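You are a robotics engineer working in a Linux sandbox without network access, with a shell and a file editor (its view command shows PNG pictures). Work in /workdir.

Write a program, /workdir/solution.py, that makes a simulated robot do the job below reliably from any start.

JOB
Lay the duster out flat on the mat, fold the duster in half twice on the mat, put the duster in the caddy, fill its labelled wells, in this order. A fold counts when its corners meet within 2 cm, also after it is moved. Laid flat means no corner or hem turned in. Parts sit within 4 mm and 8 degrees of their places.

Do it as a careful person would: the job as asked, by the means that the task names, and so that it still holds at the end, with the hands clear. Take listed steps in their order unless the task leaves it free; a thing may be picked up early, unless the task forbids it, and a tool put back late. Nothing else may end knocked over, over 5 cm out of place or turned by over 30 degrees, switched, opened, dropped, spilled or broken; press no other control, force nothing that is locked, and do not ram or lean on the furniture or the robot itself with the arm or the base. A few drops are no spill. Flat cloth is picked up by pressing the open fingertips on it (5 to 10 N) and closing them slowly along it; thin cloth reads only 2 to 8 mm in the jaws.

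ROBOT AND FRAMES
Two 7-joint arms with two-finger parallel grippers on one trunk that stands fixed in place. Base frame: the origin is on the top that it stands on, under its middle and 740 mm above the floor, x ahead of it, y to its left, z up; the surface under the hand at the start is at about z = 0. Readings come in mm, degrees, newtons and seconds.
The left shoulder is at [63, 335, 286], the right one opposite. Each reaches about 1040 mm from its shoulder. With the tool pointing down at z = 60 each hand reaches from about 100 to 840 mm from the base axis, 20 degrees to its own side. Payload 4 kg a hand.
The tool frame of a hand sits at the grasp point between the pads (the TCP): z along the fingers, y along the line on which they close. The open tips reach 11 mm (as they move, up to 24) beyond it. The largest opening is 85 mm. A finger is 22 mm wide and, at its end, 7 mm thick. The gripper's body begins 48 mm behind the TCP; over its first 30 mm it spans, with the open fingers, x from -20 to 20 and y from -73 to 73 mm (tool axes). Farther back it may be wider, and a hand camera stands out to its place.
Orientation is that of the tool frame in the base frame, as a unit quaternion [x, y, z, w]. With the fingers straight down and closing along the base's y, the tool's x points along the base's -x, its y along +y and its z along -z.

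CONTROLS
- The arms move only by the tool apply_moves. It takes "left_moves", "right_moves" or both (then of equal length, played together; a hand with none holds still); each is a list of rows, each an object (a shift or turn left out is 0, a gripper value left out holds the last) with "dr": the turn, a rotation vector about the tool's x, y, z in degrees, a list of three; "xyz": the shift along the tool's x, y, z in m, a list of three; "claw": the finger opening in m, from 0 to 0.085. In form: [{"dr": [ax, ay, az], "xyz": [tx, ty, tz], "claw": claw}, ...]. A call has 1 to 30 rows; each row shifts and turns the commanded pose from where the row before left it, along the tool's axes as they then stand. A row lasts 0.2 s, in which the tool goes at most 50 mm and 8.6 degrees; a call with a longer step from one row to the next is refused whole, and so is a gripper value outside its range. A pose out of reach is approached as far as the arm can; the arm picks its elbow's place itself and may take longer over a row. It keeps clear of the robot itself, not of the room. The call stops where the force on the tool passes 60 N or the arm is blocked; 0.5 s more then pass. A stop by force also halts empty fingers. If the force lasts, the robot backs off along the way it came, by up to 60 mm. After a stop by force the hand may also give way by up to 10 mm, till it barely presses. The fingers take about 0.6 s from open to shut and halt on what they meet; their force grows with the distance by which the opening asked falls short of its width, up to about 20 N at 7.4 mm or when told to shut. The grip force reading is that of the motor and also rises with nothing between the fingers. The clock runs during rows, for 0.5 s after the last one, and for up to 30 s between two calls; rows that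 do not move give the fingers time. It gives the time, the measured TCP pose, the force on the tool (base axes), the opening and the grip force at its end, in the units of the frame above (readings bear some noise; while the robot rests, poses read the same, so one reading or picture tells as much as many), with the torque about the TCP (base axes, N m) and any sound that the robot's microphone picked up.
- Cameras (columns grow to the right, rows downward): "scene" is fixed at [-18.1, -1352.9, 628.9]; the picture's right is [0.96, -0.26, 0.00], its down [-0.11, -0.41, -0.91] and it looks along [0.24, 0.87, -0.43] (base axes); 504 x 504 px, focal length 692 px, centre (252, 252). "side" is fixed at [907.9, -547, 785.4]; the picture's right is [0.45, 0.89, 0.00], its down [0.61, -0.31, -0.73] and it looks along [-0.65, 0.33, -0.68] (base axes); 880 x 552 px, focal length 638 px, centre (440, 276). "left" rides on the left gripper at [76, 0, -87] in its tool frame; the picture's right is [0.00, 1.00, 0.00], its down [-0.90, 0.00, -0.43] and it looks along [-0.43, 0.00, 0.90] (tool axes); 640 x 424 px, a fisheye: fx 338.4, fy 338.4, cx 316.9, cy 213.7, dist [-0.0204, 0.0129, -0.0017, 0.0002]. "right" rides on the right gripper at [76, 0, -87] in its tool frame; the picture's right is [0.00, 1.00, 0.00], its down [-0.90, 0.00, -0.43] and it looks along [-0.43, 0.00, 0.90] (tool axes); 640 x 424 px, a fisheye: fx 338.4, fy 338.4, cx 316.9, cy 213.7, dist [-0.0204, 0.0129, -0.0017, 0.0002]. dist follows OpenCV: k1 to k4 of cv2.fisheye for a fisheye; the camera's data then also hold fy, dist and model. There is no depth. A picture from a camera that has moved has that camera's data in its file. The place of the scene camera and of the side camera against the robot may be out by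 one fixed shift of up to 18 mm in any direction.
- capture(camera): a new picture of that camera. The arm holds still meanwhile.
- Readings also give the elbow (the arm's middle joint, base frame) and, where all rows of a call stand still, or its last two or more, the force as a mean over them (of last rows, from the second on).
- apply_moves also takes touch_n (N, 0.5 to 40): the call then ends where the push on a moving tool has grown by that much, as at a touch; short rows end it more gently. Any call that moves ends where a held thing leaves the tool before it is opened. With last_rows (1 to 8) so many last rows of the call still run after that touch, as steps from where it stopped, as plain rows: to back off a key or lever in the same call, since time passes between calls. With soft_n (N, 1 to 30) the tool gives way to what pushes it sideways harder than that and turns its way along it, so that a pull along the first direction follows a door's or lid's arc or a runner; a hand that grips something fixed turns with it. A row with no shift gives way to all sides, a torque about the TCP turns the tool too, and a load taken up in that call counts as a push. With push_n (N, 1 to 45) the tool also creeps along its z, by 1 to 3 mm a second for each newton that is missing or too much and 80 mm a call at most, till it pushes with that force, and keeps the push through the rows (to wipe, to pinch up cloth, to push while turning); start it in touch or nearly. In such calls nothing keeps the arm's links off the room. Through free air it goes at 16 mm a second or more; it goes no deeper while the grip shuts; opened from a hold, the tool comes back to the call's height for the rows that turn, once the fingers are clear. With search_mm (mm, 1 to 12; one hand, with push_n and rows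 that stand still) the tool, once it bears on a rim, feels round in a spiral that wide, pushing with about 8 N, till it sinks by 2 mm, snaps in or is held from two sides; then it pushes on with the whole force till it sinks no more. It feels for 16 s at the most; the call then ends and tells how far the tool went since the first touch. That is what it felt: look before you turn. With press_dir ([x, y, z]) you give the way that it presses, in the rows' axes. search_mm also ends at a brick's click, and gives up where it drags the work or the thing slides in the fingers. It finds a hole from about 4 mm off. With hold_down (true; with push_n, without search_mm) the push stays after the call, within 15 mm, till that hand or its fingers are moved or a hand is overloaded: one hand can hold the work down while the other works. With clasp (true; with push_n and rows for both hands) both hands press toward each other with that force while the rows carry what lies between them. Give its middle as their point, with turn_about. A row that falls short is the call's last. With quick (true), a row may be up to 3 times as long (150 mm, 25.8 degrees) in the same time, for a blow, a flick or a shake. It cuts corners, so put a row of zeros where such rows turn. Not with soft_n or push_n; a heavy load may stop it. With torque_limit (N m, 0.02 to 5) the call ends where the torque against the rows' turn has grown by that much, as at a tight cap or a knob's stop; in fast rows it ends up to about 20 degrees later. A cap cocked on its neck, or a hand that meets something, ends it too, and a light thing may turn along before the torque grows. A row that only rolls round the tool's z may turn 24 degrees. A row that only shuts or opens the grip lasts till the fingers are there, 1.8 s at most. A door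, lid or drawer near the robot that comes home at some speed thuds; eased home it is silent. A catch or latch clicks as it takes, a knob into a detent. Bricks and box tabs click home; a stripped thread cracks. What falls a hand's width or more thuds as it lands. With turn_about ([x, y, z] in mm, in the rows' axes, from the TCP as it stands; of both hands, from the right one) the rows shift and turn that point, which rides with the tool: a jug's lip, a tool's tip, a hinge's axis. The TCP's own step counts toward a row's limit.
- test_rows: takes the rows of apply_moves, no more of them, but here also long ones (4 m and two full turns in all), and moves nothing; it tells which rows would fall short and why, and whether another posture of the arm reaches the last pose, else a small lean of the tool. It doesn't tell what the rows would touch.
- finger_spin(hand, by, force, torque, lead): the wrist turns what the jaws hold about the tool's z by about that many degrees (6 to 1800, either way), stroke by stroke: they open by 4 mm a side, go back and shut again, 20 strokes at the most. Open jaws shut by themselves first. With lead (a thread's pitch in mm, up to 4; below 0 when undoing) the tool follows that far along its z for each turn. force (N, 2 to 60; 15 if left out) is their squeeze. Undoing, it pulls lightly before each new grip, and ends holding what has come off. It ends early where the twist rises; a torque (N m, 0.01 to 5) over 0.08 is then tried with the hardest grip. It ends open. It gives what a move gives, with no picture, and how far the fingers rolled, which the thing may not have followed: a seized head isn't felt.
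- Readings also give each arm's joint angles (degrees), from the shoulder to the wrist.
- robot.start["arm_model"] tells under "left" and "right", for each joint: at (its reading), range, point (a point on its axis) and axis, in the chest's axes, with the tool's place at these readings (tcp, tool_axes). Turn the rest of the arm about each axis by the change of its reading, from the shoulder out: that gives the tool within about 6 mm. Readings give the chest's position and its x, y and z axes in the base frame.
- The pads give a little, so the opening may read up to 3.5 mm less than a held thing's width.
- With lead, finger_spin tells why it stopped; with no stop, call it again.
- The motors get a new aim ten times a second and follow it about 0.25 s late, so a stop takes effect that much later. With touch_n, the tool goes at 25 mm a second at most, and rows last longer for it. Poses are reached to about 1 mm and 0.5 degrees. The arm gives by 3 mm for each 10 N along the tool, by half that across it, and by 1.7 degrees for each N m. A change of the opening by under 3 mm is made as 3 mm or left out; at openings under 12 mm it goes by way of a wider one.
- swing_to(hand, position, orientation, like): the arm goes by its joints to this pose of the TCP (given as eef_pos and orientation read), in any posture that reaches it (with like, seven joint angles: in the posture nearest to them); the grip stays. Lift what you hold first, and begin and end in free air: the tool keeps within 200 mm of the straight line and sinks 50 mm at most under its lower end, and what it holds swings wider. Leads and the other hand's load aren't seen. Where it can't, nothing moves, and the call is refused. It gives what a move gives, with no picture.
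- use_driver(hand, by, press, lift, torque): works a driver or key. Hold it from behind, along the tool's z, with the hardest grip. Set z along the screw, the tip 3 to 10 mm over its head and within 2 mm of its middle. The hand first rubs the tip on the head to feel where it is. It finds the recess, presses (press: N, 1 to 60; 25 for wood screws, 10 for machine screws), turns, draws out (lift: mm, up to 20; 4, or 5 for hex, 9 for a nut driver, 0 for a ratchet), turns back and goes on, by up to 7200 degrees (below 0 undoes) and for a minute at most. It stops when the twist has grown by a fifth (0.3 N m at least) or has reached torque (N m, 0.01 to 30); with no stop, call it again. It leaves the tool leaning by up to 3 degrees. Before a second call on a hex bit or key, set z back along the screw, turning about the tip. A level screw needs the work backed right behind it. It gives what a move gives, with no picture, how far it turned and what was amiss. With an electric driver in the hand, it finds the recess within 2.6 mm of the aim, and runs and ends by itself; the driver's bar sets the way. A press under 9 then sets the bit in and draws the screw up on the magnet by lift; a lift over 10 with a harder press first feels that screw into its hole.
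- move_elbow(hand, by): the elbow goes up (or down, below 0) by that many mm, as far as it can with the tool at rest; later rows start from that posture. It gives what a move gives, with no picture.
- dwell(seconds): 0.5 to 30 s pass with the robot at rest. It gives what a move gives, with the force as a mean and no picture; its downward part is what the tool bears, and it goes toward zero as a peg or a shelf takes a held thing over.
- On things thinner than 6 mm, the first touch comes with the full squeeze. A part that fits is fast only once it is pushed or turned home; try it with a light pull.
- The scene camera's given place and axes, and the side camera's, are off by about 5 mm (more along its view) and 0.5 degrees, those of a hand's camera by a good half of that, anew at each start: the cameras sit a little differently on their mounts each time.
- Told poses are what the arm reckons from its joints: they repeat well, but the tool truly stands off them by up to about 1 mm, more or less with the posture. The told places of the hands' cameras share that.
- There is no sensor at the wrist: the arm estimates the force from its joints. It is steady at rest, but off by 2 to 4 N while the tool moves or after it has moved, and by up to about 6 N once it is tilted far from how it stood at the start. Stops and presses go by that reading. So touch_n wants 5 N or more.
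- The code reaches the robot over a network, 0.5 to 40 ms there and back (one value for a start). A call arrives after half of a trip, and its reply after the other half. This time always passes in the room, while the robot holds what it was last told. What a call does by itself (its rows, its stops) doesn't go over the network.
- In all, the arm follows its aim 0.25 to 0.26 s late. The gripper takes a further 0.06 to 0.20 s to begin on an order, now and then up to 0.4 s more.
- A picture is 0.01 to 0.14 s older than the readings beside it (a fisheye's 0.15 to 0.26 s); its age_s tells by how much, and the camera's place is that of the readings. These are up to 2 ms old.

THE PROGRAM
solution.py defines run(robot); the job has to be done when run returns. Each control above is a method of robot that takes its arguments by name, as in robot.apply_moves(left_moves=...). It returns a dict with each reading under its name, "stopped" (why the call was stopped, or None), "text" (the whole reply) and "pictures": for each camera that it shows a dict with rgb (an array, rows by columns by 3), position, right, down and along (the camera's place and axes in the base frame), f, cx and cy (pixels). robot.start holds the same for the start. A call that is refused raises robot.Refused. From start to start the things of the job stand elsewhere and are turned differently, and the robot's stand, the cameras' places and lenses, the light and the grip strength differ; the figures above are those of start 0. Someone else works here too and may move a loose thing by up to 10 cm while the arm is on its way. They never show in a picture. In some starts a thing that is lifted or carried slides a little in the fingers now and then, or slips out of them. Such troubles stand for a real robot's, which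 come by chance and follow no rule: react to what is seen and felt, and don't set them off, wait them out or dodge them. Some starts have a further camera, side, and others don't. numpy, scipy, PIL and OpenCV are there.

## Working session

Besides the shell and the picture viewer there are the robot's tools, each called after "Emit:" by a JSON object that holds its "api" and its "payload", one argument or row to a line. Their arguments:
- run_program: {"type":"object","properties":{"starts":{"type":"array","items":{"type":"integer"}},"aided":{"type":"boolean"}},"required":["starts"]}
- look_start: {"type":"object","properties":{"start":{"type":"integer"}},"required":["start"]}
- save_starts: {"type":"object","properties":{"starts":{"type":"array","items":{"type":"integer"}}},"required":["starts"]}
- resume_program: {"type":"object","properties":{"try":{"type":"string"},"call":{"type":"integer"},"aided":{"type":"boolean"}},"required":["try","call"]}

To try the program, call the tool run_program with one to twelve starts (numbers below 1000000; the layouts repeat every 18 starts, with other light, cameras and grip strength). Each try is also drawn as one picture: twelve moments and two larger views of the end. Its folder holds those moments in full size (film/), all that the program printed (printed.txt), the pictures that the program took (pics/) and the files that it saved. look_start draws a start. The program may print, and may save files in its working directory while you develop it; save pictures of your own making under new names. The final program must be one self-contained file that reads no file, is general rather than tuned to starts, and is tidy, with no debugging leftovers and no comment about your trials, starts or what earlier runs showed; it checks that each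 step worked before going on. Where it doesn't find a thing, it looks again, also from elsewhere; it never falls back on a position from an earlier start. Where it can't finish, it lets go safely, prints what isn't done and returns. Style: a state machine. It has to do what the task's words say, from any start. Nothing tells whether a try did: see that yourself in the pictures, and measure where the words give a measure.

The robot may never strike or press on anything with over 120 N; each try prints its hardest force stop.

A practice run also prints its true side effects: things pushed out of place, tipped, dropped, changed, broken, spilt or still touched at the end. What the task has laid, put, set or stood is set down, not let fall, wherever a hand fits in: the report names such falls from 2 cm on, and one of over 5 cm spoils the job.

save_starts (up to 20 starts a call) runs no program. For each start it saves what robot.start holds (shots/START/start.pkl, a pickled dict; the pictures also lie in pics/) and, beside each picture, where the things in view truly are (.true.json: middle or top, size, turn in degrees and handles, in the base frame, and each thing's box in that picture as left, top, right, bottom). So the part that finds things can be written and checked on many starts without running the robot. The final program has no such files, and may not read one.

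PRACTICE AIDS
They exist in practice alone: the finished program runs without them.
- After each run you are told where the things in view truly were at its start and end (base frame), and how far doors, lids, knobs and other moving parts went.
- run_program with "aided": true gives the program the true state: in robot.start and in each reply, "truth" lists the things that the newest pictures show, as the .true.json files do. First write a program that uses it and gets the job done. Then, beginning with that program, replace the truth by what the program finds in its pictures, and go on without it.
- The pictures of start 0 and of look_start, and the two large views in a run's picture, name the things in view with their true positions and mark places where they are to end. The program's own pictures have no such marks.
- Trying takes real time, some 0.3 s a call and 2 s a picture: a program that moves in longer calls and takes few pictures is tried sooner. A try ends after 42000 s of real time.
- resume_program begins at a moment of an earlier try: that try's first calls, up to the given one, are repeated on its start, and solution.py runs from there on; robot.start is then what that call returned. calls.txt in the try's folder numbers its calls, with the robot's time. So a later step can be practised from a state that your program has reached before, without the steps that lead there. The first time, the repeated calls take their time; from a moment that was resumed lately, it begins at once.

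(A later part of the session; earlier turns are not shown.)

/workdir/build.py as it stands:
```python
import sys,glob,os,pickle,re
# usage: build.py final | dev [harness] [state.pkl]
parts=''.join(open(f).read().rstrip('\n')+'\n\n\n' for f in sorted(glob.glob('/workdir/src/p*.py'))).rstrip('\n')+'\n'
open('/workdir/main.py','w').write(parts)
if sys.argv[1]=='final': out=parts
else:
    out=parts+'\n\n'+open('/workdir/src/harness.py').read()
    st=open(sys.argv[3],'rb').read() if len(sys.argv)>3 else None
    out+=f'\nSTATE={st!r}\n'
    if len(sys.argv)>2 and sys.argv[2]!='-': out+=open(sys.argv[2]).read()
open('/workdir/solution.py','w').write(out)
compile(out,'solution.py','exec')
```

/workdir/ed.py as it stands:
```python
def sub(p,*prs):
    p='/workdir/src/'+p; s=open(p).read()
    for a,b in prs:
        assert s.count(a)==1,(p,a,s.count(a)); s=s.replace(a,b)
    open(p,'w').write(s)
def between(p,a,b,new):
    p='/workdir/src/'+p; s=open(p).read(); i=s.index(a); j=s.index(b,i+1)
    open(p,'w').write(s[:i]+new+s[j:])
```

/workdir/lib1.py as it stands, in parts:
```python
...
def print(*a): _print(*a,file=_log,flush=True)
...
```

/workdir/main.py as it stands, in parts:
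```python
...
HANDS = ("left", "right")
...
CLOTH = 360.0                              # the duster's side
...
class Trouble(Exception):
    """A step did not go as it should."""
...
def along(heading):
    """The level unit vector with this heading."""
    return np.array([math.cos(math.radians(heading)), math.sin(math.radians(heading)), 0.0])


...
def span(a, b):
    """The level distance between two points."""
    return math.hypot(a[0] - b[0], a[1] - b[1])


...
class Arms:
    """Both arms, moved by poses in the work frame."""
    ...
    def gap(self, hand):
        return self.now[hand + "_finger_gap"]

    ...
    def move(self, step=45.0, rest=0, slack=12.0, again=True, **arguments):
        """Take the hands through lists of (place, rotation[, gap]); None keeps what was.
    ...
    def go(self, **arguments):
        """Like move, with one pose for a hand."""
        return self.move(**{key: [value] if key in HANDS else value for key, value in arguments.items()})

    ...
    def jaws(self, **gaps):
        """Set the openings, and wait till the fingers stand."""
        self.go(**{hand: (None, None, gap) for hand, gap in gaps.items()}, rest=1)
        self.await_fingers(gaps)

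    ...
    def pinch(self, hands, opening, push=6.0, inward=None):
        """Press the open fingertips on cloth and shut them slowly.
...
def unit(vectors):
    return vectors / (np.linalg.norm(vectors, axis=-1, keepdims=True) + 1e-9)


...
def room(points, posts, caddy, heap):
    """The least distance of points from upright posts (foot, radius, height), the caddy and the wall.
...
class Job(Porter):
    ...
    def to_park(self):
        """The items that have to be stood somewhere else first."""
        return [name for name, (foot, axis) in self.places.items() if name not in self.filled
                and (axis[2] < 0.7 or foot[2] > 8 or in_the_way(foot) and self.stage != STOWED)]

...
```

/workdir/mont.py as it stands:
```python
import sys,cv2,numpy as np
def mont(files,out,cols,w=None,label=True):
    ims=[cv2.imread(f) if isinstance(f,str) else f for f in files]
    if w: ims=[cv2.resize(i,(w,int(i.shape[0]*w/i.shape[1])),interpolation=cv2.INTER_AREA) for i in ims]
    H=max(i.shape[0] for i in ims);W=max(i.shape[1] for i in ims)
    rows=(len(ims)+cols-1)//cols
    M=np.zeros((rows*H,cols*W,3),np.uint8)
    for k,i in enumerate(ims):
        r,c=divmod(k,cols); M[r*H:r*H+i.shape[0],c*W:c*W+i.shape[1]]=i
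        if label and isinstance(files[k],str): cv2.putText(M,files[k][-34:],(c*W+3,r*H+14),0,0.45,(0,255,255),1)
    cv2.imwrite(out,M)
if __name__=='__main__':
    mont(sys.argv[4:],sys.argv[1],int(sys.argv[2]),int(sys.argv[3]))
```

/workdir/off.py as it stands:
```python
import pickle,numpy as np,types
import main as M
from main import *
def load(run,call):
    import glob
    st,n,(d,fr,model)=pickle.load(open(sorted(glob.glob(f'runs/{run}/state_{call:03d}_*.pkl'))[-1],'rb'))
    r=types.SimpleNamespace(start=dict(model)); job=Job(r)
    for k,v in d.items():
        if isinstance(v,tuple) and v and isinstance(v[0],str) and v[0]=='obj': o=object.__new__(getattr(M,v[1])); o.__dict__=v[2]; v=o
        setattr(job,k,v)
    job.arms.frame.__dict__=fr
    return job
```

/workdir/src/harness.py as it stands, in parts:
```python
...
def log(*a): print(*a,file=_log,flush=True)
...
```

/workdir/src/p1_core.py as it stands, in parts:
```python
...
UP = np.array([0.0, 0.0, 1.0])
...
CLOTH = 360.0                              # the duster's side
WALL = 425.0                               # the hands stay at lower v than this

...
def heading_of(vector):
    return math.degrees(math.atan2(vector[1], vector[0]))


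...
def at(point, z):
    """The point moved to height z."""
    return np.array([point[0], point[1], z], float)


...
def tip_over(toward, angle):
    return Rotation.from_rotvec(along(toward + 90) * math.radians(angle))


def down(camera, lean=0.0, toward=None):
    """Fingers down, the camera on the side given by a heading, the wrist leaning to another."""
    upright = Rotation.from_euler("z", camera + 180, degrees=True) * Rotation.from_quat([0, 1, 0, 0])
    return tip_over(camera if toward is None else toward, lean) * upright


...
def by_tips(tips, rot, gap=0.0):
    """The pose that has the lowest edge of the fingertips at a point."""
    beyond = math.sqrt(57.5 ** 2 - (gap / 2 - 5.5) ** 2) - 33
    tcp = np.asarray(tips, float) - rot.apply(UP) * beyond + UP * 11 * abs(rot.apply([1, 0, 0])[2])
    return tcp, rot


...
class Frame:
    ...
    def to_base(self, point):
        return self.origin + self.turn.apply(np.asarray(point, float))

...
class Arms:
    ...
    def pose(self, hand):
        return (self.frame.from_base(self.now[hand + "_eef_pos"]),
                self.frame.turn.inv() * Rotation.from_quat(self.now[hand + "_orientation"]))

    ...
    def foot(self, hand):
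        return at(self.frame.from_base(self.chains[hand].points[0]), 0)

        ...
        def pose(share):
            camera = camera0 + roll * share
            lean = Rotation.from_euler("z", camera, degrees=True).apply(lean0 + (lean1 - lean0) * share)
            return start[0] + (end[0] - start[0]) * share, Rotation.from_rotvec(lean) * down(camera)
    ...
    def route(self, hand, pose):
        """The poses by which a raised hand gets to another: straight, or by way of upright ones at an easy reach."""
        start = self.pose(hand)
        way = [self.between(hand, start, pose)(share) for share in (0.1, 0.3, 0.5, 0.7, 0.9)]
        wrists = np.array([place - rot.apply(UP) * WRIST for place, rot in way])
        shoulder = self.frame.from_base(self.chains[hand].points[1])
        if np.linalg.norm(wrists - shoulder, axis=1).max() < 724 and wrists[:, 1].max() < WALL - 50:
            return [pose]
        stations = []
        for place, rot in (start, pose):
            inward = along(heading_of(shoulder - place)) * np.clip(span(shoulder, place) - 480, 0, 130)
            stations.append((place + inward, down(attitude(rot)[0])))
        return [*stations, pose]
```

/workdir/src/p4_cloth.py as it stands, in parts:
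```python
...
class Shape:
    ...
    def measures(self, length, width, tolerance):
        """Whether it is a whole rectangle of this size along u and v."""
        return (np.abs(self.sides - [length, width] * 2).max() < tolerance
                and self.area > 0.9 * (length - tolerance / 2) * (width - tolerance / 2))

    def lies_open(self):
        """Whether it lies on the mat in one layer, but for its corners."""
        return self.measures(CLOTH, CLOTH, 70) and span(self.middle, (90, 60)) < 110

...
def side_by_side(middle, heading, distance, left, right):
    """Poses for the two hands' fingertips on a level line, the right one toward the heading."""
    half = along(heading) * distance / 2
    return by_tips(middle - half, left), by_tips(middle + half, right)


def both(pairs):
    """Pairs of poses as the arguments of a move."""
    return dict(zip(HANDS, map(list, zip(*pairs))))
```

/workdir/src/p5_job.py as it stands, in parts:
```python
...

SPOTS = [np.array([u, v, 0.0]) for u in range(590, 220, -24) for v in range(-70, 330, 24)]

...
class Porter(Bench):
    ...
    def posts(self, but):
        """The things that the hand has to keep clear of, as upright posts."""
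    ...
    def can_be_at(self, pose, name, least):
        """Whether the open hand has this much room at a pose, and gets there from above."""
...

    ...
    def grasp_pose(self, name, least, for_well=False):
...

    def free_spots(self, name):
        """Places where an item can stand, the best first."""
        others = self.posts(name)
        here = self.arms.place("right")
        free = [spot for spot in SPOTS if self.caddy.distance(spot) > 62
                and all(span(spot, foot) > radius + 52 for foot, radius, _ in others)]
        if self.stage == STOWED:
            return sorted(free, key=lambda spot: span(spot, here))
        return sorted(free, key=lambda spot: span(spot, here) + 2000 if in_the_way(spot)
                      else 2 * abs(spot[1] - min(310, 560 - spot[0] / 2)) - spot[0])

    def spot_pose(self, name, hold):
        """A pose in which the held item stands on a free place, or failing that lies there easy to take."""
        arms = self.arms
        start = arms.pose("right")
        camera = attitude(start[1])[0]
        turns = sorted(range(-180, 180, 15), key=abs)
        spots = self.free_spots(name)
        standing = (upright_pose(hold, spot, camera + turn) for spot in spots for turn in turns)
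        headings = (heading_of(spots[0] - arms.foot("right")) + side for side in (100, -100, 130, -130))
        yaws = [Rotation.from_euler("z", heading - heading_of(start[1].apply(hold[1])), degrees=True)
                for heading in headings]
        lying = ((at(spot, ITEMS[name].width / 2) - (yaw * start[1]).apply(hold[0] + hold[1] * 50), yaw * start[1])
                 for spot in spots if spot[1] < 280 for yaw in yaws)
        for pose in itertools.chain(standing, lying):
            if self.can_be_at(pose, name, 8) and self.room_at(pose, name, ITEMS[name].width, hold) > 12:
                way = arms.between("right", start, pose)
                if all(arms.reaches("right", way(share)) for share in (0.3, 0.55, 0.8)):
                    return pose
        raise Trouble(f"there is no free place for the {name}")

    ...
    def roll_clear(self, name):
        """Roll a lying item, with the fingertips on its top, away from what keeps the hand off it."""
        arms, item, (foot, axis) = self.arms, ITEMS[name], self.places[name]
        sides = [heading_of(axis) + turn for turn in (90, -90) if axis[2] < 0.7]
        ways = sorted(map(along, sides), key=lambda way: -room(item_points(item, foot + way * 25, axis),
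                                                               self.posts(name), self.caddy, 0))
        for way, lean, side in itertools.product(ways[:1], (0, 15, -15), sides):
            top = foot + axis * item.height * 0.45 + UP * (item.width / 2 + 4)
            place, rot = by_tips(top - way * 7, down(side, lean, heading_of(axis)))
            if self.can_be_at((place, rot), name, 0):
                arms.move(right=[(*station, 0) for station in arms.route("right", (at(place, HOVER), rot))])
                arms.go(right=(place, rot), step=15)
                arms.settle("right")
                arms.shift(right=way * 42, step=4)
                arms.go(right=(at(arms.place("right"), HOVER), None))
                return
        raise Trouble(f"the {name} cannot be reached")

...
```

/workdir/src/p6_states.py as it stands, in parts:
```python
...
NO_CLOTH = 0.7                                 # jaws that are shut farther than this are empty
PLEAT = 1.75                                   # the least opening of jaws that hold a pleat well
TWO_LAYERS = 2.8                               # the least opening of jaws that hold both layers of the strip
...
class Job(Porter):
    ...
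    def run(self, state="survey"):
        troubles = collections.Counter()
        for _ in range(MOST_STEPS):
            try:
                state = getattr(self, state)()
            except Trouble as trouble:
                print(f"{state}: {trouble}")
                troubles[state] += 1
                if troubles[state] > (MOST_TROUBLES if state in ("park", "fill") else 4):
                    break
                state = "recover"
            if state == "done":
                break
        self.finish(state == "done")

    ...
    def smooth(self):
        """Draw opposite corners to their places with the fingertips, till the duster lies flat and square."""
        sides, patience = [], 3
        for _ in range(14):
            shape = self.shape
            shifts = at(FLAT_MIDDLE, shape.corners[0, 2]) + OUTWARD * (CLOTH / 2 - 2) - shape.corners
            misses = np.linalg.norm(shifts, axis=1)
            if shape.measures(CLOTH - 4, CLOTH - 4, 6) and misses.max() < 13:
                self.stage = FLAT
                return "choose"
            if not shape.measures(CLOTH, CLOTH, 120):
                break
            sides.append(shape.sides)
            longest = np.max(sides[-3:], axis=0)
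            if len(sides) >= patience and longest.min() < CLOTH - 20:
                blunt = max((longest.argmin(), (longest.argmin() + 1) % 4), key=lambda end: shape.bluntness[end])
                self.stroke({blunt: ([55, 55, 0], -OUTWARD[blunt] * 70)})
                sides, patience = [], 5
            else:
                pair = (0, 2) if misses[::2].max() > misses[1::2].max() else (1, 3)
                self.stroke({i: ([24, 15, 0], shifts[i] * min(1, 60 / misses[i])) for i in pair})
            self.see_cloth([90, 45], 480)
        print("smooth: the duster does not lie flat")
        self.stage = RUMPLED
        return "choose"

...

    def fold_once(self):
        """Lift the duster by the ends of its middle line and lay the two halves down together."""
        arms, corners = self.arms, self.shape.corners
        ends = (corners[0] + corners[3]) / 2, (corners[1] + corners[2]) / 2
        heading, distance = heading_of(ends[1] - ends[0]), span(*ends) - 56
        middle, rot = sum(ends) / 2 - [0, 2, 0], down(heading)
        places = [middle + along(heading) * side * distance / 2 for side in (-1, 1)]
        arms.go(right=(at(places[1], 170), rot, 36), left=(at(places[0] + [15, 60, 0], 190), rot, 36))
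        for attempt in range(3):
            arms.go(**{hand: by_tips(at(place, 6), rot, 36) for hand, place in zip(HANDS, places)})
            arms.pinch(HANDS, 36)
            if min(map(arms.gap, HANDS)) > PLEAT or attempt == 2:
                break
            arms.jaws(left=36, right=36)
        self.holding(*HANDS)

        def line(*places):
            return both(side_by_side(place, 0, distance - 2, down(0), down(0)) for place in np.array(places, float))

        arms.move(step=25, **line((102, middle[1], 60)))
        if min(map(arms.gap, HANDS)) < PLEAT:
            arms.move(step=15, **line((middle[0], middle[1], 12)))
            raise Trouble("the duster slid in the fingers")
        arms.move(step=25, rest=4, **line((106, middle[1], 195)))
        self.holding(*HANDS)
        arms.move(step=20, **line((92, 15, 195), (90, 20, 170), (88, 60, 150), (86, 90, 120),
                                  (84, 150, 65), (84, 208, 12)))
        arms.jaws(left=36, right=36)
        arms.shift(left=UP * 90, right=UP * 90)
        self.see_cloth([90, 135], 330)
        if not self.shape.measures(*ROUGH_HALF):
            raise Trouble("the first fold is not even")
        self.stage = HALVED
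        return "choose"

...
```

```bash
cd /workdir && cat > e1.py <<'E'
from ed import *
sub('p1_core.py',('WALL = 425.0 ','WALL = 438.0 '),('< WALL - 50','< WALL - 63'))
sub('p5_job.py',
('for u in range(590, 220, -24) for v in range(-70, 330, 24)]','for u in range(638, 220, -24) for v in range(-70, 380, 24)]'),
('else 2 * abs(spot[1] - min(310, 560 - spot[0] / 2)) - spot[0])',
 'else 2 * abs(spot[1] - min(310, 560 - spot[0] / 2)) - spot[0] + 400 * (spot[0] > 600 or spot[1] > 330))'),
('''        headings = (heading_of(spots[0] - arms.foot("right")) + side for side in (100, -100, 130, -130))
''','''        roomy = sorted(spots, key=lambda spot: 0.1 * spot[0] - room(at(spot, 50)[None], self.posts(name), self.caddy, 50))
        headings = (heading_of(roomy[0] - arms.foot("right")) + side for side in (100, -100, 130, -130))
'''),
('for spot in spots if spot[1] < 280 for yaw in yaws)','for spot in roomy for yaw in yaws)'),
('''        for way, lean, side in itertools.product(ways[:1], (0, 15, -15), sides):
            top = foot + axis * item.height * 0.45 + UP * (item.width / 2 + 4)
            place, rot = by_tips(top - way * 7, down(side, lean, heading_of(axis)))
            if self.can_be_at((place, rot), name, 0):
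''','''        top = foot + axis * item.height * 0.45 + UP * (item.width / 2 + 4)
        for way, bank, lean, side in itertools.product(ways[:1], (0, 28), (0, 15, -15), sides):
            rot = tip_over(heading_of(way), bank) * down(side, lean, heading_of(axis))
            place, rot = by_tips(top - way * 7, rot)
            if self.can_be_at((place, rot), name, -6 if bank else 0):
'''))
E
python e1.py && python build.py dev k1.py && cat > t1.py <<'E'
from off import *
np.set_printoptions(precision=0,suppress=True)
def fake(job,pose):
    a=job.arms; a.now=dict(a.now); a.now['right_eef_pos']=a.frame.to_base(pose[0]); a.now['right_orientation']=(a.frame.turn*pose[1]).as_quat()
for run,call in (('155_start1018',275),('155_start57',160),('155_start58',216),('155_start61',231),('155_start59',146),('155_start60',165)):
    job=load(run,call)
    for it in range(4):
      w=sorted(job.to_park(), key=lambda name: -job.places[name][0][1])
      if not w: break
      for least,name in itertools.product((12,1,-4),w):
        g=job.grasp_pose(name,least)
        if g: break
      if not g:
        job.arms.move=lambda **k:print('  roll ok'); job.arms.route=lambda *a:[]; job.arms.go=job.arms.shift=lambda **k:0; job.arms.settle=lambda h:0; fake(job,(np.array([300,100,200]),down(0)))
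        try: job.roll_clear(w[0])
        except Trouble as t: print(run,t)
        break
      fake(job,g); foot,axis=job.places[name]; hold=g[1].inv().apply(foot-g[0])*[1,0,1],unit(g[1].inv().apply(axis)*[1,0,1])
      p=job.spot_pose(name,hold); job.places[name]=p[0]+p[1].apply(hold[0]),p[1].apply(hold[1])
      print(run,name,least,hold[0],'->',job.places[name][0],np.round(job.places[name][1],1).tolist())
E
time python t1.py
```

```text
155_start1018 oil 12 [11. -0. 61.] -> [542. 362.   0.] [-0.0, 0.0, 1.0]
155_start57 brush 12 [-56.   0.   8.] -> [280. 189.  13.] [-1.0, 0.1, -0.0]
155_start57 brush 12 [-56.  -0.  23.] -> [494. 266.   0.] [0.0, -0.0, 1.0]
155_start58 grease 12 [41. -0. 26.] -> [280. 115.  15.] [-1.0, 0.1, 0.0]
155_start58 grease 12 [-39.   0.  33.] -> [470. 314.   0.] [0.0, -0.0, 1.0]
  roll ok
155_start61 grease 12 [-41.   0.   3.] -> [280. 165.  15.] [-1.0, 0.1, -0.0]
155_start61 grease 12 [-41.   0.  26.] -> [494. 266.   0.] [0.0, -0.0, 1.0]
  roll ok
  roll ok
real	0m7.434s
user	0m7.382s
sys	0m0.091s
```

```bash
cd /workdir && sed -n 84,112p runs/152_start1021/calls.txt | cut -c1-150; cat runs/152_start1021/printed.txt | head; python mont.py a.png 2 640 runs/152_start1021/pics/083_right.png runs/152_start1021/pics/098_right.png runs/152_start1021/pics/104_right.png runs/152_start1021/pics/110_right.png; ls runs/152_start1021/pics | tail -30 | grep png | tr '\n' ' '
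```

```text
84 172.2 s apply_moves
85 174.2 s apply_moves
86 176.8 s apply_moves
87 178.9 s apply_moves
88 178.9 s capture
89 182.6 s apply_moves
90 184.0 s apply_moves
91 192.3 s apply_moves
92 194.2 s apply_moves
93 195.5 s apply_moves
94 197.7 s apply_moves
95 199.3 s apply_moves
96 201.8 s apply_moves
97 201.8 s capture
98 206.3 s apply_moves
99 206.3 s capture
100 209.6 s apply_moves
101 209.6 s capture
102 215.2 s apply_moves
103 215.2 s capture
104 217.0 s apply_moves
105 217.0 s capture
106 220.3 s apply_moves
107 226.1 s apply_moves
108 227.2 s apply_moves
109 229.3 s apply_moves
110 229.3 s capture
111 232.2 s swing_to
112 233.2 s apply_moves
fold_once: the duster slid in the fingers
lay_anew: the duster's corners cannot be reached
lay_anew: the duster's corners cannot be reached
lay_anew: the duster's corners cannot be reached
lay_anew: the duster's corners cannot be reached
lay_anew: the duster's corners cannot be reached
Not done: lay the duster flat, fold it once, fold it again, put it in the caddy, put the oil in its well, put the polish in its well, put the grease in its well, put the brush in its well.
187_right.png 189_right.png 191_right.png 194_right.png 197_right.png 199_right.png 201_right.png 207_right.png 209_right.png 211_right.png 213_right.png 215_right.png 219_right.png 221_right.png 223_right.png 
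```

View /workdir/a.png

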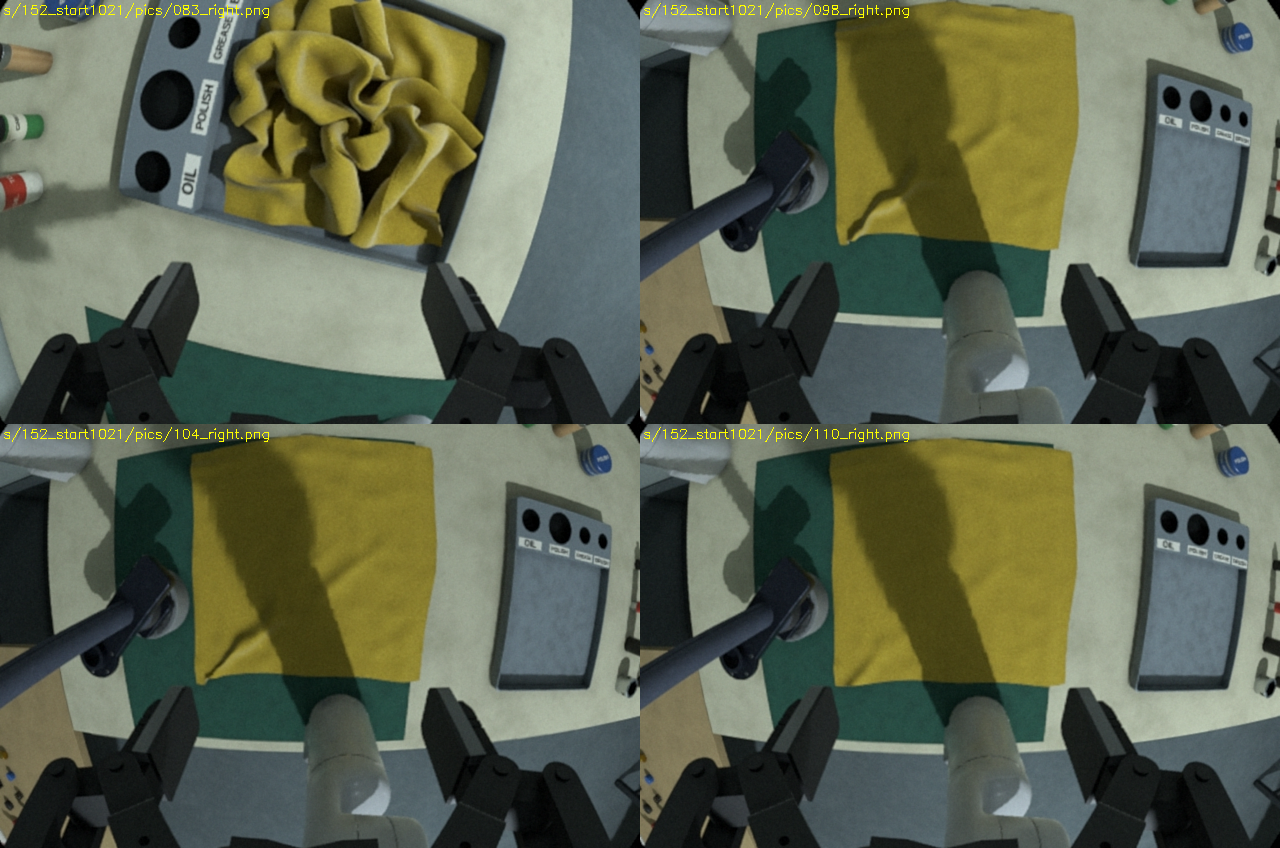

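```bash
cd /workdir && ls runs/152_start1021/pics | grep png | sed -n 24,34p | tr '\n' ' '; python mont.py a.png 2 640 $(ls runs/152_start1021/pics/*png | sed -n '27p;30p'); grep -n "def \|^class" src/p2_view.py
```

```text
098_right.png 104_right.png 110_right.png 121_right.png 124_right.png 126_right.png 128_right.png 130_right.png 136_right.png 142_right.png 144_right.png 3:class View:
10:    def __init__(self, picture, frame, mount=np.zeros(6), white=np.ones(3)):
20:    def rgb(self):
23:    def _radius(self, angle):
29:    def pixels(self, points):
35:    def rays(self, pixels):
42:    def hits(self, pixels, z):
47:    def sample(self, layer, points, outside):
52:    def colours(self, points):
56:    def paints(self):
68:    def edges(self):
78:    def aim(self, z=0.0):
82:class Plan:
85:    def __init__(self, view, middle, reach, z, pitch=1.0):
94:    def place(self, cells):
98:    def outlines(self, mask):
105:def tidy(mask, size=3):
110:def is_mat(rgb):
115:def is_cloth(rgb):
120:def fit_line(points, tolerance=2.0):
135:def crossing(one, other):
140:def fit_sides(outline, depth):
149:def corners_of(sides):
154:def find_mat(view):
172:class Caddy:
180:    def __init__(self, middle, heading):
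183:    def place(self, ahead, left, z=0.0):
186:    def local(self, points):
189:    def well(self, name):
192:    def distance(self, points):
198:    def through(cls, wells):
207:def trace_disc(view, middle, diameter):
228:def trace_wells(view, caddy):
233:def find_wells(view, least=3):
257:def calibrate(pictures, frame):
269:    def misses(unknown):
279:def table_colour(views, caddy):
```

View /workdir/a.png

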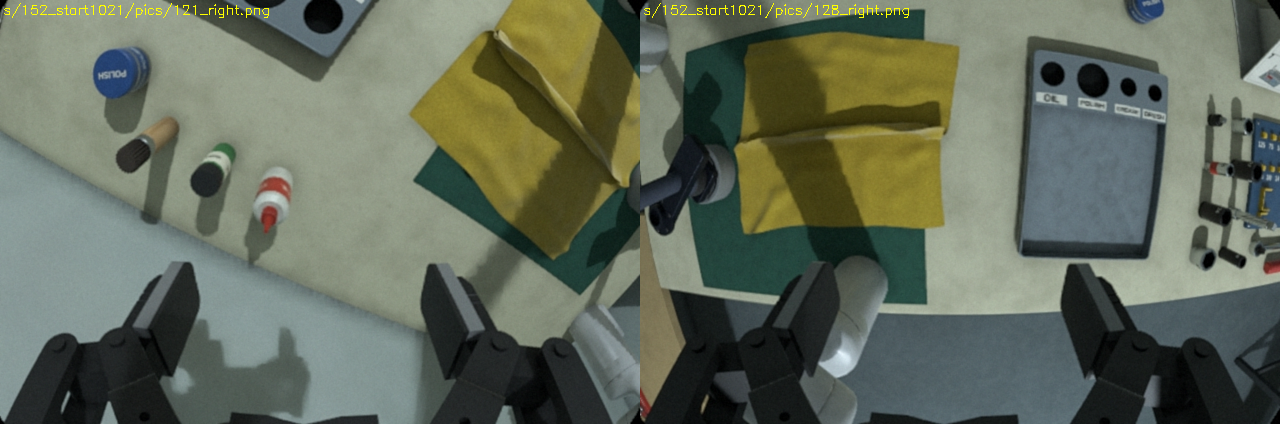

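```bash
cd /workdir && cat > e1.py <<'E'
from ed import *
sub('p4_cloth.py',
('''"""Whether it lies on the mat in one layer, but for its corners."""''','''"""Whether it lies on the mat in one layer, but for its corners or a ridge."""'''),
('self.measures(CLOTH, CLOTH, 70)','self.measures(CLOTH, CLOTH, 120)'))
sub('p6_states.py',
('PLEAT = 1.75                                   # the least opening of jaws that hold a pleat well',
 'PLEAT = 1.75, 3.5                              # between these openings the jaws hold one even pleat'),
('if not shape.measures(CLOTH, CLOTH, 120):','if not shape.lies_open():'),
('in ("park", "fill") else 4)','in ("park", "fill") else 6)'))
between('p6_states.py','    def fold_once(self):','        arms.move(step=25, rest=4, **line((106','''    def fold_once(self):
        """Lift the duster by the ends of its middle line and lay the two halves down together."""
        arms, corners = self.arms, self.shape.corners
        ends = (corners[0] + corners[3]) / 2, (corners[1] + corners[2]) / 2
        heading, distance = heading_of(ends[1] - ends[0]), span(*ends) - 56
        middle, rot = sum(ends) / 2 - [0, 2, 0], down(heading)
        places = [middle + along(heading) * side * distance / 2 for side in (-1, 1)]

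        def line(*places):
            return both(side_by_side(place, 0, distance - 2, down(0), down(0)) for place in np.array(places, float))

        def pleated():
            return all(PLEAT[0] < arms.gap(hand) < PLEAT[1] for hand in HANDS)

        arms.go(right=(at(places[1], 170), rot, 36), left=(at(places[0] + [15, 60, 0], 190), rot, 36))
        for _ in range(2):
            arms.jaws(left=36, right=36)
            arms.go(**{hand: by_tips(at(place, 6), rot, 36) for hand, place in zip(HANDS, places)})
            arms.pinch(HANDS, 36)
            if min(map(arms.gap, HANDS)) > PLEAT[0]:
                break
        if not pleated():
            raise Trouble("the duster was not pinched evenly")
        arms.move(step=25, **line((102, middle[1], 60)))
        if not pleated():
            arms.move(step=15, **line((middle[0], middle[1], 12)))
            raise Trouble("the duster slid in the fingers")
''')
E
cat ed.py; python e1.py && grep -n -A32 'def fold_once' src/p6_states.py | tail -8; python build.py dev - runs/151_start46/state_*_fold_once.pkl; ls runs/151_start46/*.pkl
```

```text
def sub(p,*prs):
    p='/workdir/src/'+p; s=open(p).read()
    for a,b in prs:
        assert s.count(a)==1,(p,a,s.count(a)); s=s.replace(a,b)
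    open(p,'w').write(s)
def between(p,a,b,new):
    p='/workdir/src/'+p; s=open(p).read(); i=s.index(a); j=s.index(b,i+1)
    open(p,'w').write(s[:i]+new+s[j:])
352-            arms.move(step=15, **line((middle[0], middle[1], 12)))
353-            raise Trouble("the duster slid in the fingers")
354-        arms.move(step=25, rest=4, **line((106, middle[1], 195)))
355-        self.holding(*HANDS)
356-        arms.move(step=20, **line((92, 15, 195), (90, 20, 170), (88, 60, 150), (86, 90, 120),
357-                                  (84, 150, 65), (84, 208, 12)))
358-        arms.jaws(left=36, right=36)
359-        arms.shift(left=UP * 90, right=UP * 90)
runs/151_start46/state_000_survey.pkl
runs/151_start46/state_012_park.pkl
runs/151_start46/state_025_park.pkl
runs/151_start46/state_038_park.pkl
runs/151_start46/state_051_park.pkl
runs/151_start46/state_064_spread.pkl
runs/151_start46/state_078_smooth.pkl
runs/151_start46/state_098_fold_once.pkl
runs/151_start46/state_110_align.pkl
runs/151_start46/state_110_fold_twice.pkl
runs/151_start46/state_130_put_in.pkl
runs/151_start46/state_141_fill.pkl
runs/151_start46/state_158_fill.pkl
runs/151_start46/state_174_fill.pkl
runs/151_start46/state_190_fill.pkl
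runs/151_start46/state_206_check.pkl
```

```bash
cd /workdir && cat > x5.py <<'E'
# force two aborted lifts
STOP='fold_twice'; NOREC=False
_mv=Arms.move; _n=[0]
def _move(self,**k):
    global PLEAT
    r=_mv(self,**k); PLEAT=1.75,3.5
    if sys._getframe(1).f_code.co_name=='fold_once' and k.get('step')==25 and 'rest' not in k:
        _n[0]+=1
        if _n[0]<=2: PLEAT=9,10
    return r
Arms.move=_move
E
python build.py dev x5.py; cat > st.py <<'E'
import sys,glob,re
for d in sorted(sum((glob.glob(f'runs/{a}_*') if '_' not in a else ['runs/'+a] for a in sys.argv[1:]),[])):
    o=[]; st=''
    for l in open(d+'/log.txt'):
        if l.startswith('=='):
            w=l.split(); st=w[1]
            if st not in('park','survey'): o.append('|'+st[:6]+(w[4] if len(w)>4 else ''))
        elif l.startswith('!!'): o.append('<'+l[11:].strip()[:40]+'>')
        elif st in('smooth','lay_anew','recover') and 'cloth [[' in l: o.append('/'.join(str(round(float(x))) for x in re.search(r'sides \[([^\]]*)\]',l)[1].split()))
        elif st=='fold_once' and (m:=re.search(r'gap=(\S+)',l)) and float(m[1])<12: o.append(m[1])
        m=re.search(r'own (\[\[.*\]\]) D',l)
        if m: c=eval(m[1])
    print(d[5:],' '.join(o),c)
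E
```

```text
(no output)
```

Emit:
{"api": "run_program", "payload": {
  "starts": [62,63,64,65,1016,1021],
  "aided": true
}}

```text
start 62: the program ran to its end; ended at 356 s after 174 calls; force stops 0; side effects: none; picture: runs/156_start62/film.png
truly, at the start (base frame, mm): duster middle [383.0, -504.0, 17.0], its own corners [[239.0, -530.0, 12.0], [396.0, -656.0, 5.0], [501.0, -534.0, 5.0], [354.0, -361.0, 5.0]], 35% lying open; mat top [110.0, -103.0, 2.0], turned 45.0 degrees; caddy top [381.0, -503.0, 4.0], turned 50.0 degrees; caddy middle [406.0, -473.0, 13.0], turned -40.0 degrees; tool oil dropper middle [200.0, -438.0, 54.0], turned -49.0 degrees; polish tin middle [222.0, -360.0, 23.0], turned 78.0 degrees; grease stick middle [164.0, -401.0, 40.0], turned -56.0 degrees; round brush middle [325.0, -264.0, 53.0], turned -43.0 degrees; deep twenty-four socket middle [584.0, -682.0, 33.0], turned -57.0 degrees; short thirty-two socket middle [524.0, -744.0, 19.0], turned 151.0 degrees; spark plug socket middle [641.0, -624.0, 32.0], turned -66.0 degrees; tall socket extension middle [638.0, -740.0, 63.0], turned -75.0 degrees; deep eighteen socket middle [576.0, -797.0, 33.0], turned 165.0 degrees; deep twenty-seven socket middle [698.0, -679.0, 33.0], turned -60.0 degrees; drive adaptor middle [705.0, -565.0, 20.0], turned -58.0 degrees; short twenty-four socket middle [756.0, -619.0, 19.0], turned 175.0 degrees
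truly, at the end (base frame, mm): duster middle [262.0, -72.0, 4.0], its own corners [[69.0, 1.0, 7.0], [323.0, -256.0, 2.0], [333.0, -256.0, 1.0], [80.0, 1.0, 3.0]], 51% lying open; mat top [110.0, -103.0, 2.0], turned 45.0 degrees; caddy top [381.0, -503.0, 4.0], turned 50.0 degrees; caddy middle [406.0, -473.0, 13.0], turned -40.0 degrees; tool oil dropper middle [630.0, -182.0, 54.0], turned -49.0 degrees; polish tin middle [678.0, -263.0, 23.0], turned 153.0 degrees; grease stick middle [605.0, -122.0, 40.0], turned 152.0 degrees; round brush middle [712.0, -333.0, 53.0], turned -43.0 degrees
park: a move was stopped: stopped in row 4 (right hand): the held thing left the tool; the commanded pose is now the measured one
fold_once: the duster slid in the fingers
fold_once: the duster slid in the fingers
The job is done.

start 63: the program ran to its end; ended at 262 s after 136 calls; force stops 0; side effects: none; picture: runs/156_start63/film.png
truly, at the start (base frame, mm): duster middle [409.0, -511.0, 17.0], its own corners [[263.0, -524.0, 12.0], [407.0, -664.0, 5.0], [523.0, -552.0, 5.0], [393.0, -367.0, 5.0]], 35% lying open; mat top [110.0, -103.0, 2.0], turned 45.0 degrees; caddy top [407.0, -510.0, 4.0], turned 45.0 degrees; caddy middle [434.0, -483.0, 13.0], turned -45.0 degrees; tool oil dropper middle [206.0, -420.0, 54.0], turned -105.0 degrees; polish tin middle [362.0, -257.0, 23.0], turned 96.0 degrees; grease stick middle [258.0, -356.0, 40.0], turned -135.0 degrees; round brush middle [316.0, -374.0, 53.0], turned -57.0 degrees; deep twenty-four socket middle [584.0, -682.0, 33.0], turned -57.0 degrees; spark plug socket middle [641.0, -624.0, 32.0], turned -66.0 degrees; short thirty-two socket middle [524.0, -744.0, 19.0],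 turned 151.0 degrees; tall socket extension middle [638.0, -740.0, 63.0], turned -75.0 degrees
truly, at the end (base frame, mm): duster middle [409.0, -511.0, 17.0], its own corners [[263.0, -524.0, 12.0], [407.0, -664.0, 5.0], [523.0, -552.0, 5.0], [393.0, -367.0, 5.0]], 35% lying open; mat top [110.0, -103.0, 2.0], turned 45.0 degrees; caddy top [407.0, -510.0, 4.0], turned 45.0 degrees; caddy middle [434.0, -483.0, 13.0], turned -45.0 degrees; tool oil dropper middle [206.0, -420.0, 54.0], turned -105.0 degrees; polish tin middle [362.0, -257.0, 23.0], turned 96.0 degrees; grease stick middle [258.0, -356.0, 40.0], turned -135.0 degrees; round brush middle [316.0, -374.0, 53.0], turned -57.0 degrees
survey: the grease was not found
recover: the grease was not found
recover: the grease was not found
recover: the grease was not found
recover: the grease was not found
recover: the grease was not found
recover: the grease was not found
recover: the grease was not found
Not done: lay the duster flat, fold it once, fold it again, put it in the caddy, put the oil in its well, put the polish in its well, put the grease in its well, put the brush in its well.

start 64: the program ran to its end; ended at 383 s after 184 calls; force stops 0; side effects: none; picture: runs/156_start64/film.png
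truly, at the start (base frame, mm): duster middle [475.0, -422.0, 17.0], its own corners [[329.0, -411.0, 12.0], [450.0, -572.0, 5.0], [582.0, -480.0, 5.0], [482.0, -276.0, 5.0]], 34% lying open; mat top [110.0, -103.0, 2.0], turned 45.0 degrees; caddy top [473.0, -420.0, 4.0], turned 36.0 degrees; caddy middle [505.0, -398.0, 13.0], turned -54.0 degrees; tool oil dropper middle [239.0, -440.0, 54.0], turned -92.0 degrees; polish tin middle [356.0, -237.0, 23.0], turned -18.0 degrees; grease stick middle [458.0, -188.0, 40.0], turned -69.0 degrees; round brush middle [283.0, -365.0, 53.0], turned -75.0 degrees; spark plug socket middle [641.0, -624.0, 32.0], turned -66.0 degrees; deep twenty-four socket middle [584.0, -682.0, 33.0], turned -57.0 degrees; short thirty-two socket middle [524.0, -744.0, 19.0], turned 151.0 degrees; drive adaptor middle [705.0, -565.0, 20.0], turned -58.0 degrees; tall socket extension middle [638.0, -740.0, 63.0], turned -75.0 degrees; deep twenty-seven socket middle [698.0, -679.0, 33.0], turned -60.0 degrees; deep eighteen socket middle [576.0, -797.0, 33.0], turned 165.0 degrees; short twenty-four socket middle [756.0, -619.0, 19.0], turned 175.0 degrees
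truly, at the end (base frame, mm): duster middle [266.0, -71.0, 4.0], its own corners [[71.0, 0.0, 3.0], [327.0, -255.0, 4.0], [337.0, -255.0, 1.0], [83.0, 0.0, 3.0]], 53% lying open; mat top [110.0, -103.0, 2.0], turned 45.0 degrees; caddy top [476.0, -416.0, 4.0], turned 35.0 degrees; caddy middle [508.0, -393.0, 13.0], turned -55.0 degrees; tool oil dropper middle [579.0, -128.0, 54.0], turned -92.0 degrees; polish tin middle [682.0, -263.0, 23.0], turned -14.0 degrees; grease stick middle [732.0, -315.0, 40.0], turned -70.0 degrees; round brush middle [630.0, -178.0, 53.0], turned -90.0 degrees
park: the polish is not in the hand
fold_once: the duster slid in the fingers
fold_once: the duster slid in the fingers
The job is done.

start 65: the program ran to its end; ended at 848 s after 419 calls; force stops 0; side effects: none; picture: runs/156_start65/film.png
truly, at the start (base frame, mm): duster middle [464.0, -454.0, 17.0], its own corners [[320.0, -486.0, 12.0], [483.0, -606.0, 5.0], [583.0, -480.0, 5.0], [428.0, -313.0, 5.0]], 35% lying open; mat top [110.0, -103.0, 2.0], turned 45.0 degrees; caddy top [461.0, -454.0, 4.0], turned 52.0 degrees; caddy middle [485.0, -423.0, 13.0], turned -38.0 degrees; tool oil dropper middle [174.0, -433.0, 54.0], turned -163.0 degrees; polish tin middle [370.0, -238.0, 23.0], turned 126.0 degrees; grease stick middle [277.0, -375.0, 40.0], turned 76.0 degrees; round brush middle [311.0, -289.0, 53.0], turned -53.0 degrees; deep twenty-four socket middle [584.0, -682.0, 33.0], turned -57.0 degrees; short thirty-two socket middle [524.0, -744.0, 19.0], turned 151.0 degrees; spark plug socket middle [641.0, -624.0, 32.0], turned -66.0 degrees; tall socket extension middle [638.0, -740.0, 63.0], turned -75.0 degrees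; deep eighteen socket middle [576.0, -797.0, 33.0], turned 165.0 degrees; deep twenty-seven socket middle [698.0, -679.0, 33.0], turned -60.0 degrees; drive adaptor middle [705.0, -565.0, 20.0], turned -58.0 degrees; short twenty-four socket middle [756.0, -619.0, 19.0], turned 175.0 degrees
truly, at the end (base frame, mm): duster middle [208.0, -102.0, 8.0], its own corners [[-50.0, -132.0, 3.0], [246.0, -218.0, 5.0], [437.0, -134.0, 1.0], [199.0, 125.0, 4.0]], 77% lying open; mat top [110.0, -103.0, 2.0], turned 45.0 degrees; caddy top [461.0, -454.0, 4.0], turned 52.0 degrees; caddy middle [485.0, -423.0, 13.0], turned -38.0 degrees; tool oil dropper middle [579.0, -129.0, 54.0], turned -147.0 degrees; polish tin middle [732.0, -316.0, 23.0], turned 129.0 degrees; grease stick middle [630.0, -180.0, 40.0], turned 77.0 degrees; round brush middle [685.0, -231.0, 53.0], turned -71.0 degrees
park: a move was stopped: stopped in row 5 (right hand): the held thing left the tool; the commanded pose is now the measured one
park: a move was stopped: stopped in row 8 (right hand): the held thing left the tool; the commanded pose is now the measured one
park: a move was stopped: stopped in row 15 (right hand): the held thing left the tool; the commanded pose is now the measured one
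fold_once: the duster slid in the fingers
smooth: the duster does not lie flat
lay_anew: the duster's corners cannot be reached
park: the brush is not in the hand
smooth: the duster does not lie flat
lay_anew: the duster's corners cannot be reached
lay_anew: the duster's corners cannot be reached
lay_anew: the duster's corners cannot be reached
lay_anew: the duster's corners cannot be reached
lay_anew: the duster's corners cannot be reached
lay_anew: the duster's corners cannot be reached
Not done: lay the duster flat, fold it once, fold it again, put it in the caddy, put the oil in its well, put the polish in its well, put the grease in its well, put the brush in its well.

start 1016: the program ran to its end; ended at 576 s after 274 calls; force stops 0; side effects: none; picture: runs/156_start1016/film.png
truly, at the start (base frame, mm): duster middle [383.0, -504.0, 17.0], its own corners [[239.0, -530.0, 12.0], [396.0, -656.0, 5.0], [501.0, -534.0, 5.0], [354.0, -361.0, 5.0]], 35% lying open; mat top [110.0, -103.0, 2.0], turned 45.0 degrees; caddy top [381.0, -503.0, 4.0], turned 50.0 degrees; caddy middle [406.0, -473.0, 13.0], turned -40.0 degrees; tool oil dropper middle [200.0, -438.0, 54.0], turned -49.0 degrees; polish tin middle [222.0, -360.0, 23.0], turned 78.0 degrees; grease stick middle [164.0, -401.0, 40.0], turned -56.0 degrees; round brush middle [325.0, -264.0, 53.0], turned -43.0 degrees; deep twenty-four socket middle [584.0, -682.0, 33.0], turned -57.0 degrees; short thirty-two socket middle [524.0, -744.0, 19.0], turned 151.0 degrees; spark plug socket middle [641.0, -624.0, 32.0], turned -66.0 degrees; tall socket extension middle [638.0, -740.0, 63.0], turned -75.0 degrees; deep eighteen socket middle [576.0, -797.0, 33.0], turned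 165.0 degrees; deep twenty-seven socket middle [698.0, -679.0, 33.0], turned -60.0 degrees; drive adaptor middle [705.0, -565.0, 20.0], turned -58.0 degrees; short twenty-four socket middle [756.0, -619.0, 19.0], turned 175.0 degrees
truly, at the end (base frame, mm): duster middle [263.0, -71.0, 4.0], its own corners [[68.0, 1.0, 4.0], [322.0, -253.0, 2.0], [335.0, -255.0, 1.0], [80.0, -1.0, 3.0]], 53% lying open; mat top [110.0, -103.0, 2.0], turned 45.0 degrees; caddy top [381.0, -503.0, 4.0], turned 50.0 degrees; caddy middle [406.0, -473.0, 13.0], turned -40.0 degrees; tool oil dropper middle [629.0, -181.0, 54.0], turned -49.0 degrees; polish tin middle [679.0, -264.0, 23.0], turned 154.0 degrees; grease stick middle [577.0, -132.0, 40.0], turned 169.0 degrees; round brush middle [711.0, -335.0, 53.0], turned -43.0 degrees
fold_once: the duster was not pinched evenly
fold_once: the duster was not pinched evenly
fold_once: the duster was not pinched evenly
fold_once: the duster was not pinched evenly
fold_once: the duster slid in the fingers
fold_once: the duster slid in the fingers
The job is done.

start 1021: the program ran to its end; ended at 312 s after 158 calls; force stops 0; side effects: none; picture: runs/156_start1021/film.png
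truly, at the start (base frame, mm): duster middle [440.0, -480.0, 17.0], its own corners [[293.0, -486.0, 12.0], [431.0, -633.0, 5.0], [552.0, -527.0, 5.0], [430.0, -335.0, 5.0]], 35% lying open; mat top [110.0, -103.0, 2.0], turned 45.0 degrees; caddy top [438.0, -479.0, 4.0], turned 42.0 degrees; caddy middle [467.0, -453.0, 13.0], turned -48.0 degrees; tool oil dropper middle [213.0, -437.0, 54.0], turned 8.0 degrees; polish tin middle [357.0, -204.0, 24.0], turned -16.0 degrees; grease stick middle [252.0, -367.0, 40.0], turned -11.0 degrees; round brush middle [354.0, -316.0, 53.0], turned -47.0 degrees; deep twenty-four socket middle [585.0, -682.0, 33.0], turned -57.0 degrees; short thirty-two socket middle [524.0, -744.0, 19.0], turned 151.0 degrees; spark plug socket middle [641.0, -623.0, 32.0], turned -66.0 degrees; tall socket extension middle [639.0, -740.0, 63.0], turned -75.0 degrees; deep eighteen socket middle [576.0, -797.0, 33.0], turned 165.0 degrees; deep twenty-seven socket middle [699.0, -679.0, 33.0], turned -60.0 degrees; drive adaptor middle [705.0, -565.0, 20.0], turned -58.0 degrees; short twenty-four socket middle [756.0, -619.0, 19.0], turned 175.0 degrees
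truly, at the end (base frame, mm): duster middle [263.0, -69.0, 4.0], its own corners [[69.0, 1.0, 3.0], [325.0, -254.0, 1.0], [335.0, -252.0, 1.0], [81.0, 3.0, 3.0]], 52% lying open; mat top [110.0, -103.0, 2.0], turned 45.0 degrees; caddy top [437.0, -479.0, 4.0], turned 42.0 degrees; caddy middle [466.0, -453.0, 13.0], turned -48.0 degrees; tool oil dropper middle [596.0, -144.0, 54.0], turned 24.0 degrees; polish tin middle [716.0, -329.0, 23.0], turned -18.0 degrees; grease stick middle [646.0, -193.0, 40.0], turned 94.0 degrees; round brush middle [698.0, -245.0, 53.0], turned -47.0 degrees
fold_once: the duster slid in the fingers
fold_once: the duster slid in the fingers
The job is done.
```

```bash
cd /workdir; python st.py 156
```

```text
156_start1016 |spread65 |smooth79 345/352/349/353 355/354/355/355 |fold_o89 2.3 3.6 <the duster was not pinched evenly> |recove93 350/334/351/334 350/335/352/336 |smooth106 354/353/356/354 |fold_o111 4.0 2.3 <the duster was not pinched evenly> |recove115 353/333/350/332 353/334/352/335 |smooth129 356/348/354/348 355/352/356/354 |fold_o139 2.3 4.0 <the duster was not pinched evenly> |recove143 352/336/351/334 354/336/353/336 |smooth155 355/352/356/354 |fold_o160 2.3 5.2 <the duster was not pinched evenly> |recove164 353/334/351/334 353/335/353/336 |smooth177 354/348/354/347 355/352/357/354 |fold_o187 2.3 2.3 2.3 2.3 2.3 2.3 <the duster slid in the fingers> |recove193 354/264/354/305 355/264/355/308 |smooth205 358/335/354/346 355/354/355/355 |fold_o215 2.3 2.3 2.3 2.3 2.3 2.3 <the duster slid in the fingers> |recove221 353/264/353/305 356/264/356/308 |smooth234 357/327/355/350 357/327/356/352 320/252/356/352 322/310/356/354 357/352/356/353 |fold_o259 2.3 2.3 2.3 2.3 2.3 2.3 2.3 2.3 |align271 |fold_t271 |end [[-103, 44, 4], [256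, 44, 2], [267, 52, 1], [-93, 51, 3]]
156_start1021 |spread64 |smooth78 345/351/350/349 353/354/354/352 |fold_o88 2.3 2.1 2.3 2.1 2.3 2.1 <the duster slid in the fingers> |recove94 350/279/354/306 352/279/354/308 |smooth107 357/343/353/344 354/352/355/353 |fold_o117 2.3 2.1 2.3 2.1 2.3 2.1 <the duster slid in the fingers> |recove123 353/270/354/306 354/270/355/307 |smooth137 354/350/354/352 |fold_o142 2.1 2.1 2.1 2.1 2.1 2.1 2.3 2.1 |align155 |fold_t155 |end [[-103, 45, 3], [259, 45, 1], [264, 54, 1], [-95, 54, 3]]
156_start62 <a move was stopped: stopped in row 4 (ri> |recove64 201/201/195/207 |spread75 |smooth90 344/351/353/350 353/352/354/354 |fold_o100 2.5 2.2 2.5 2.2 2.5 2.2 <the duster slid in the fingers> |recove106 354/260/355/308 354/260/355/310 |smooth119 356/328/355/353 355/354/356/353 |fold_o129 2.5 2.2 2.5 2.2 2.5 2.2 <the duster slid in the fingers> |recove135 355/268/354/303 354/268/353/305 |smooth148 357/331/354/349 353/351/355/354 |fold_o158 2.5 2.2 2.5 2.2 2.5 2.2 2.5 2.2 |align171 |fold_t171 |end [[-103, 45, 7], [259, 42, 2], [266, 49, 1], [-95, 52, 3]]
156_start63 <the grease was not found> |recove20 <the grease was not found> |recove36 <the grease was not found> |recove53 <the grease was not found> |recove69 <the grease was not found> |recove85 <the grease was not found> |recove102 <the grease was not found> |recove118 <the grease was not found> |end [[406, -190, 12], [607, -187, 5], [610, -25, 5], [387, 13, 5]]
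156_start64 <the polish is not in the hand> |recove44 202/179/216/203 |spread93 |smooth107 355/356/352/352 |fold_o112 2.2 2.2 2.2 2.2 2.2 2.2 <the duster slid in the fingers> |recove118 357/267/354/304 356/267/355/306 |smooth130 358/329/354/344 356/353/356/354 |fold_o140 2.5 2.2 2.5 2.2 2.5 2.2 <the duster slid in the fingers> |recove146 358/270/354/307 358/270/354/307 |smooth159 355/339/354/354 356/354/357/355 |fold_o169 2.2 2.2 2.2 2.2 2.2 2.2 2.2 2.2 |align181 |fold_t181 |end [[-100, 45, 3], [261, 46, 4], [268, 53, 1], [-92, 54, 3]]
156_start65 <a move was stopped: stopped in row 5 (ri> |recove20 202/198/193/205 <a move was stopped: stopped in row 8 (ri> |recove51 201/199/192/205 <a move was stopped: stopped in row 15 (r> |recove70 202/198/194/204 |spread120 |smooth134 341/345/348/353 341/353/352/345 341/353/353/347 344/354/352/347 344/353/353/347 345/354/354/347 345/353/352/346 345/353/352/348 345/354/354/347 344/354/353/348 352/352/354/351 |fold_o190 2.3 2.0 2.3 2.0 2.3 2.0 <the duster slid in the fingers> |recove196 354/263/354/308 353/262/354/310 |smooth209 354/322/335/353 354/338/354/349 356/284/286/355 356/318/336/353 357/320/344/356 356/319/344/356 356/319/344/355 331/238/344/356 |lay_an249 <the duster's corners cannot be reached> |recove249 328/239/343/355 331/238/344/356 <the brush is not in the hand> |recove283 334/252/342/350 335/251/342/352 |smooth304 336/252/342/356 337/300/344/355 356/172/347/355 |lay_an319 <the duster's corners cannot be reached> |recove319 355/173/348/355 358/172/348/355 |lay_an339 <the duster's corners cannot be reached> |recove339 357/172/348/355 357/173/348/355 |lay_an359 <the duster's corners cannot be reached> |recove359 356/173/347/355 357/173/348/355 |lay_an379 <the duster's corners cannot be reached> |recove379 353/174/347/354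 358/172/348/356 |lay_an397 <the duster's corners cannot be reached> |recove397 356/172/348/355 358/172/349/355 |lay_an417 <the duster's corners cannot be reached> |end [[-93, -134, 3], [177, 15, 5], [253, 209, 1], [-98, 224, 4]]
```

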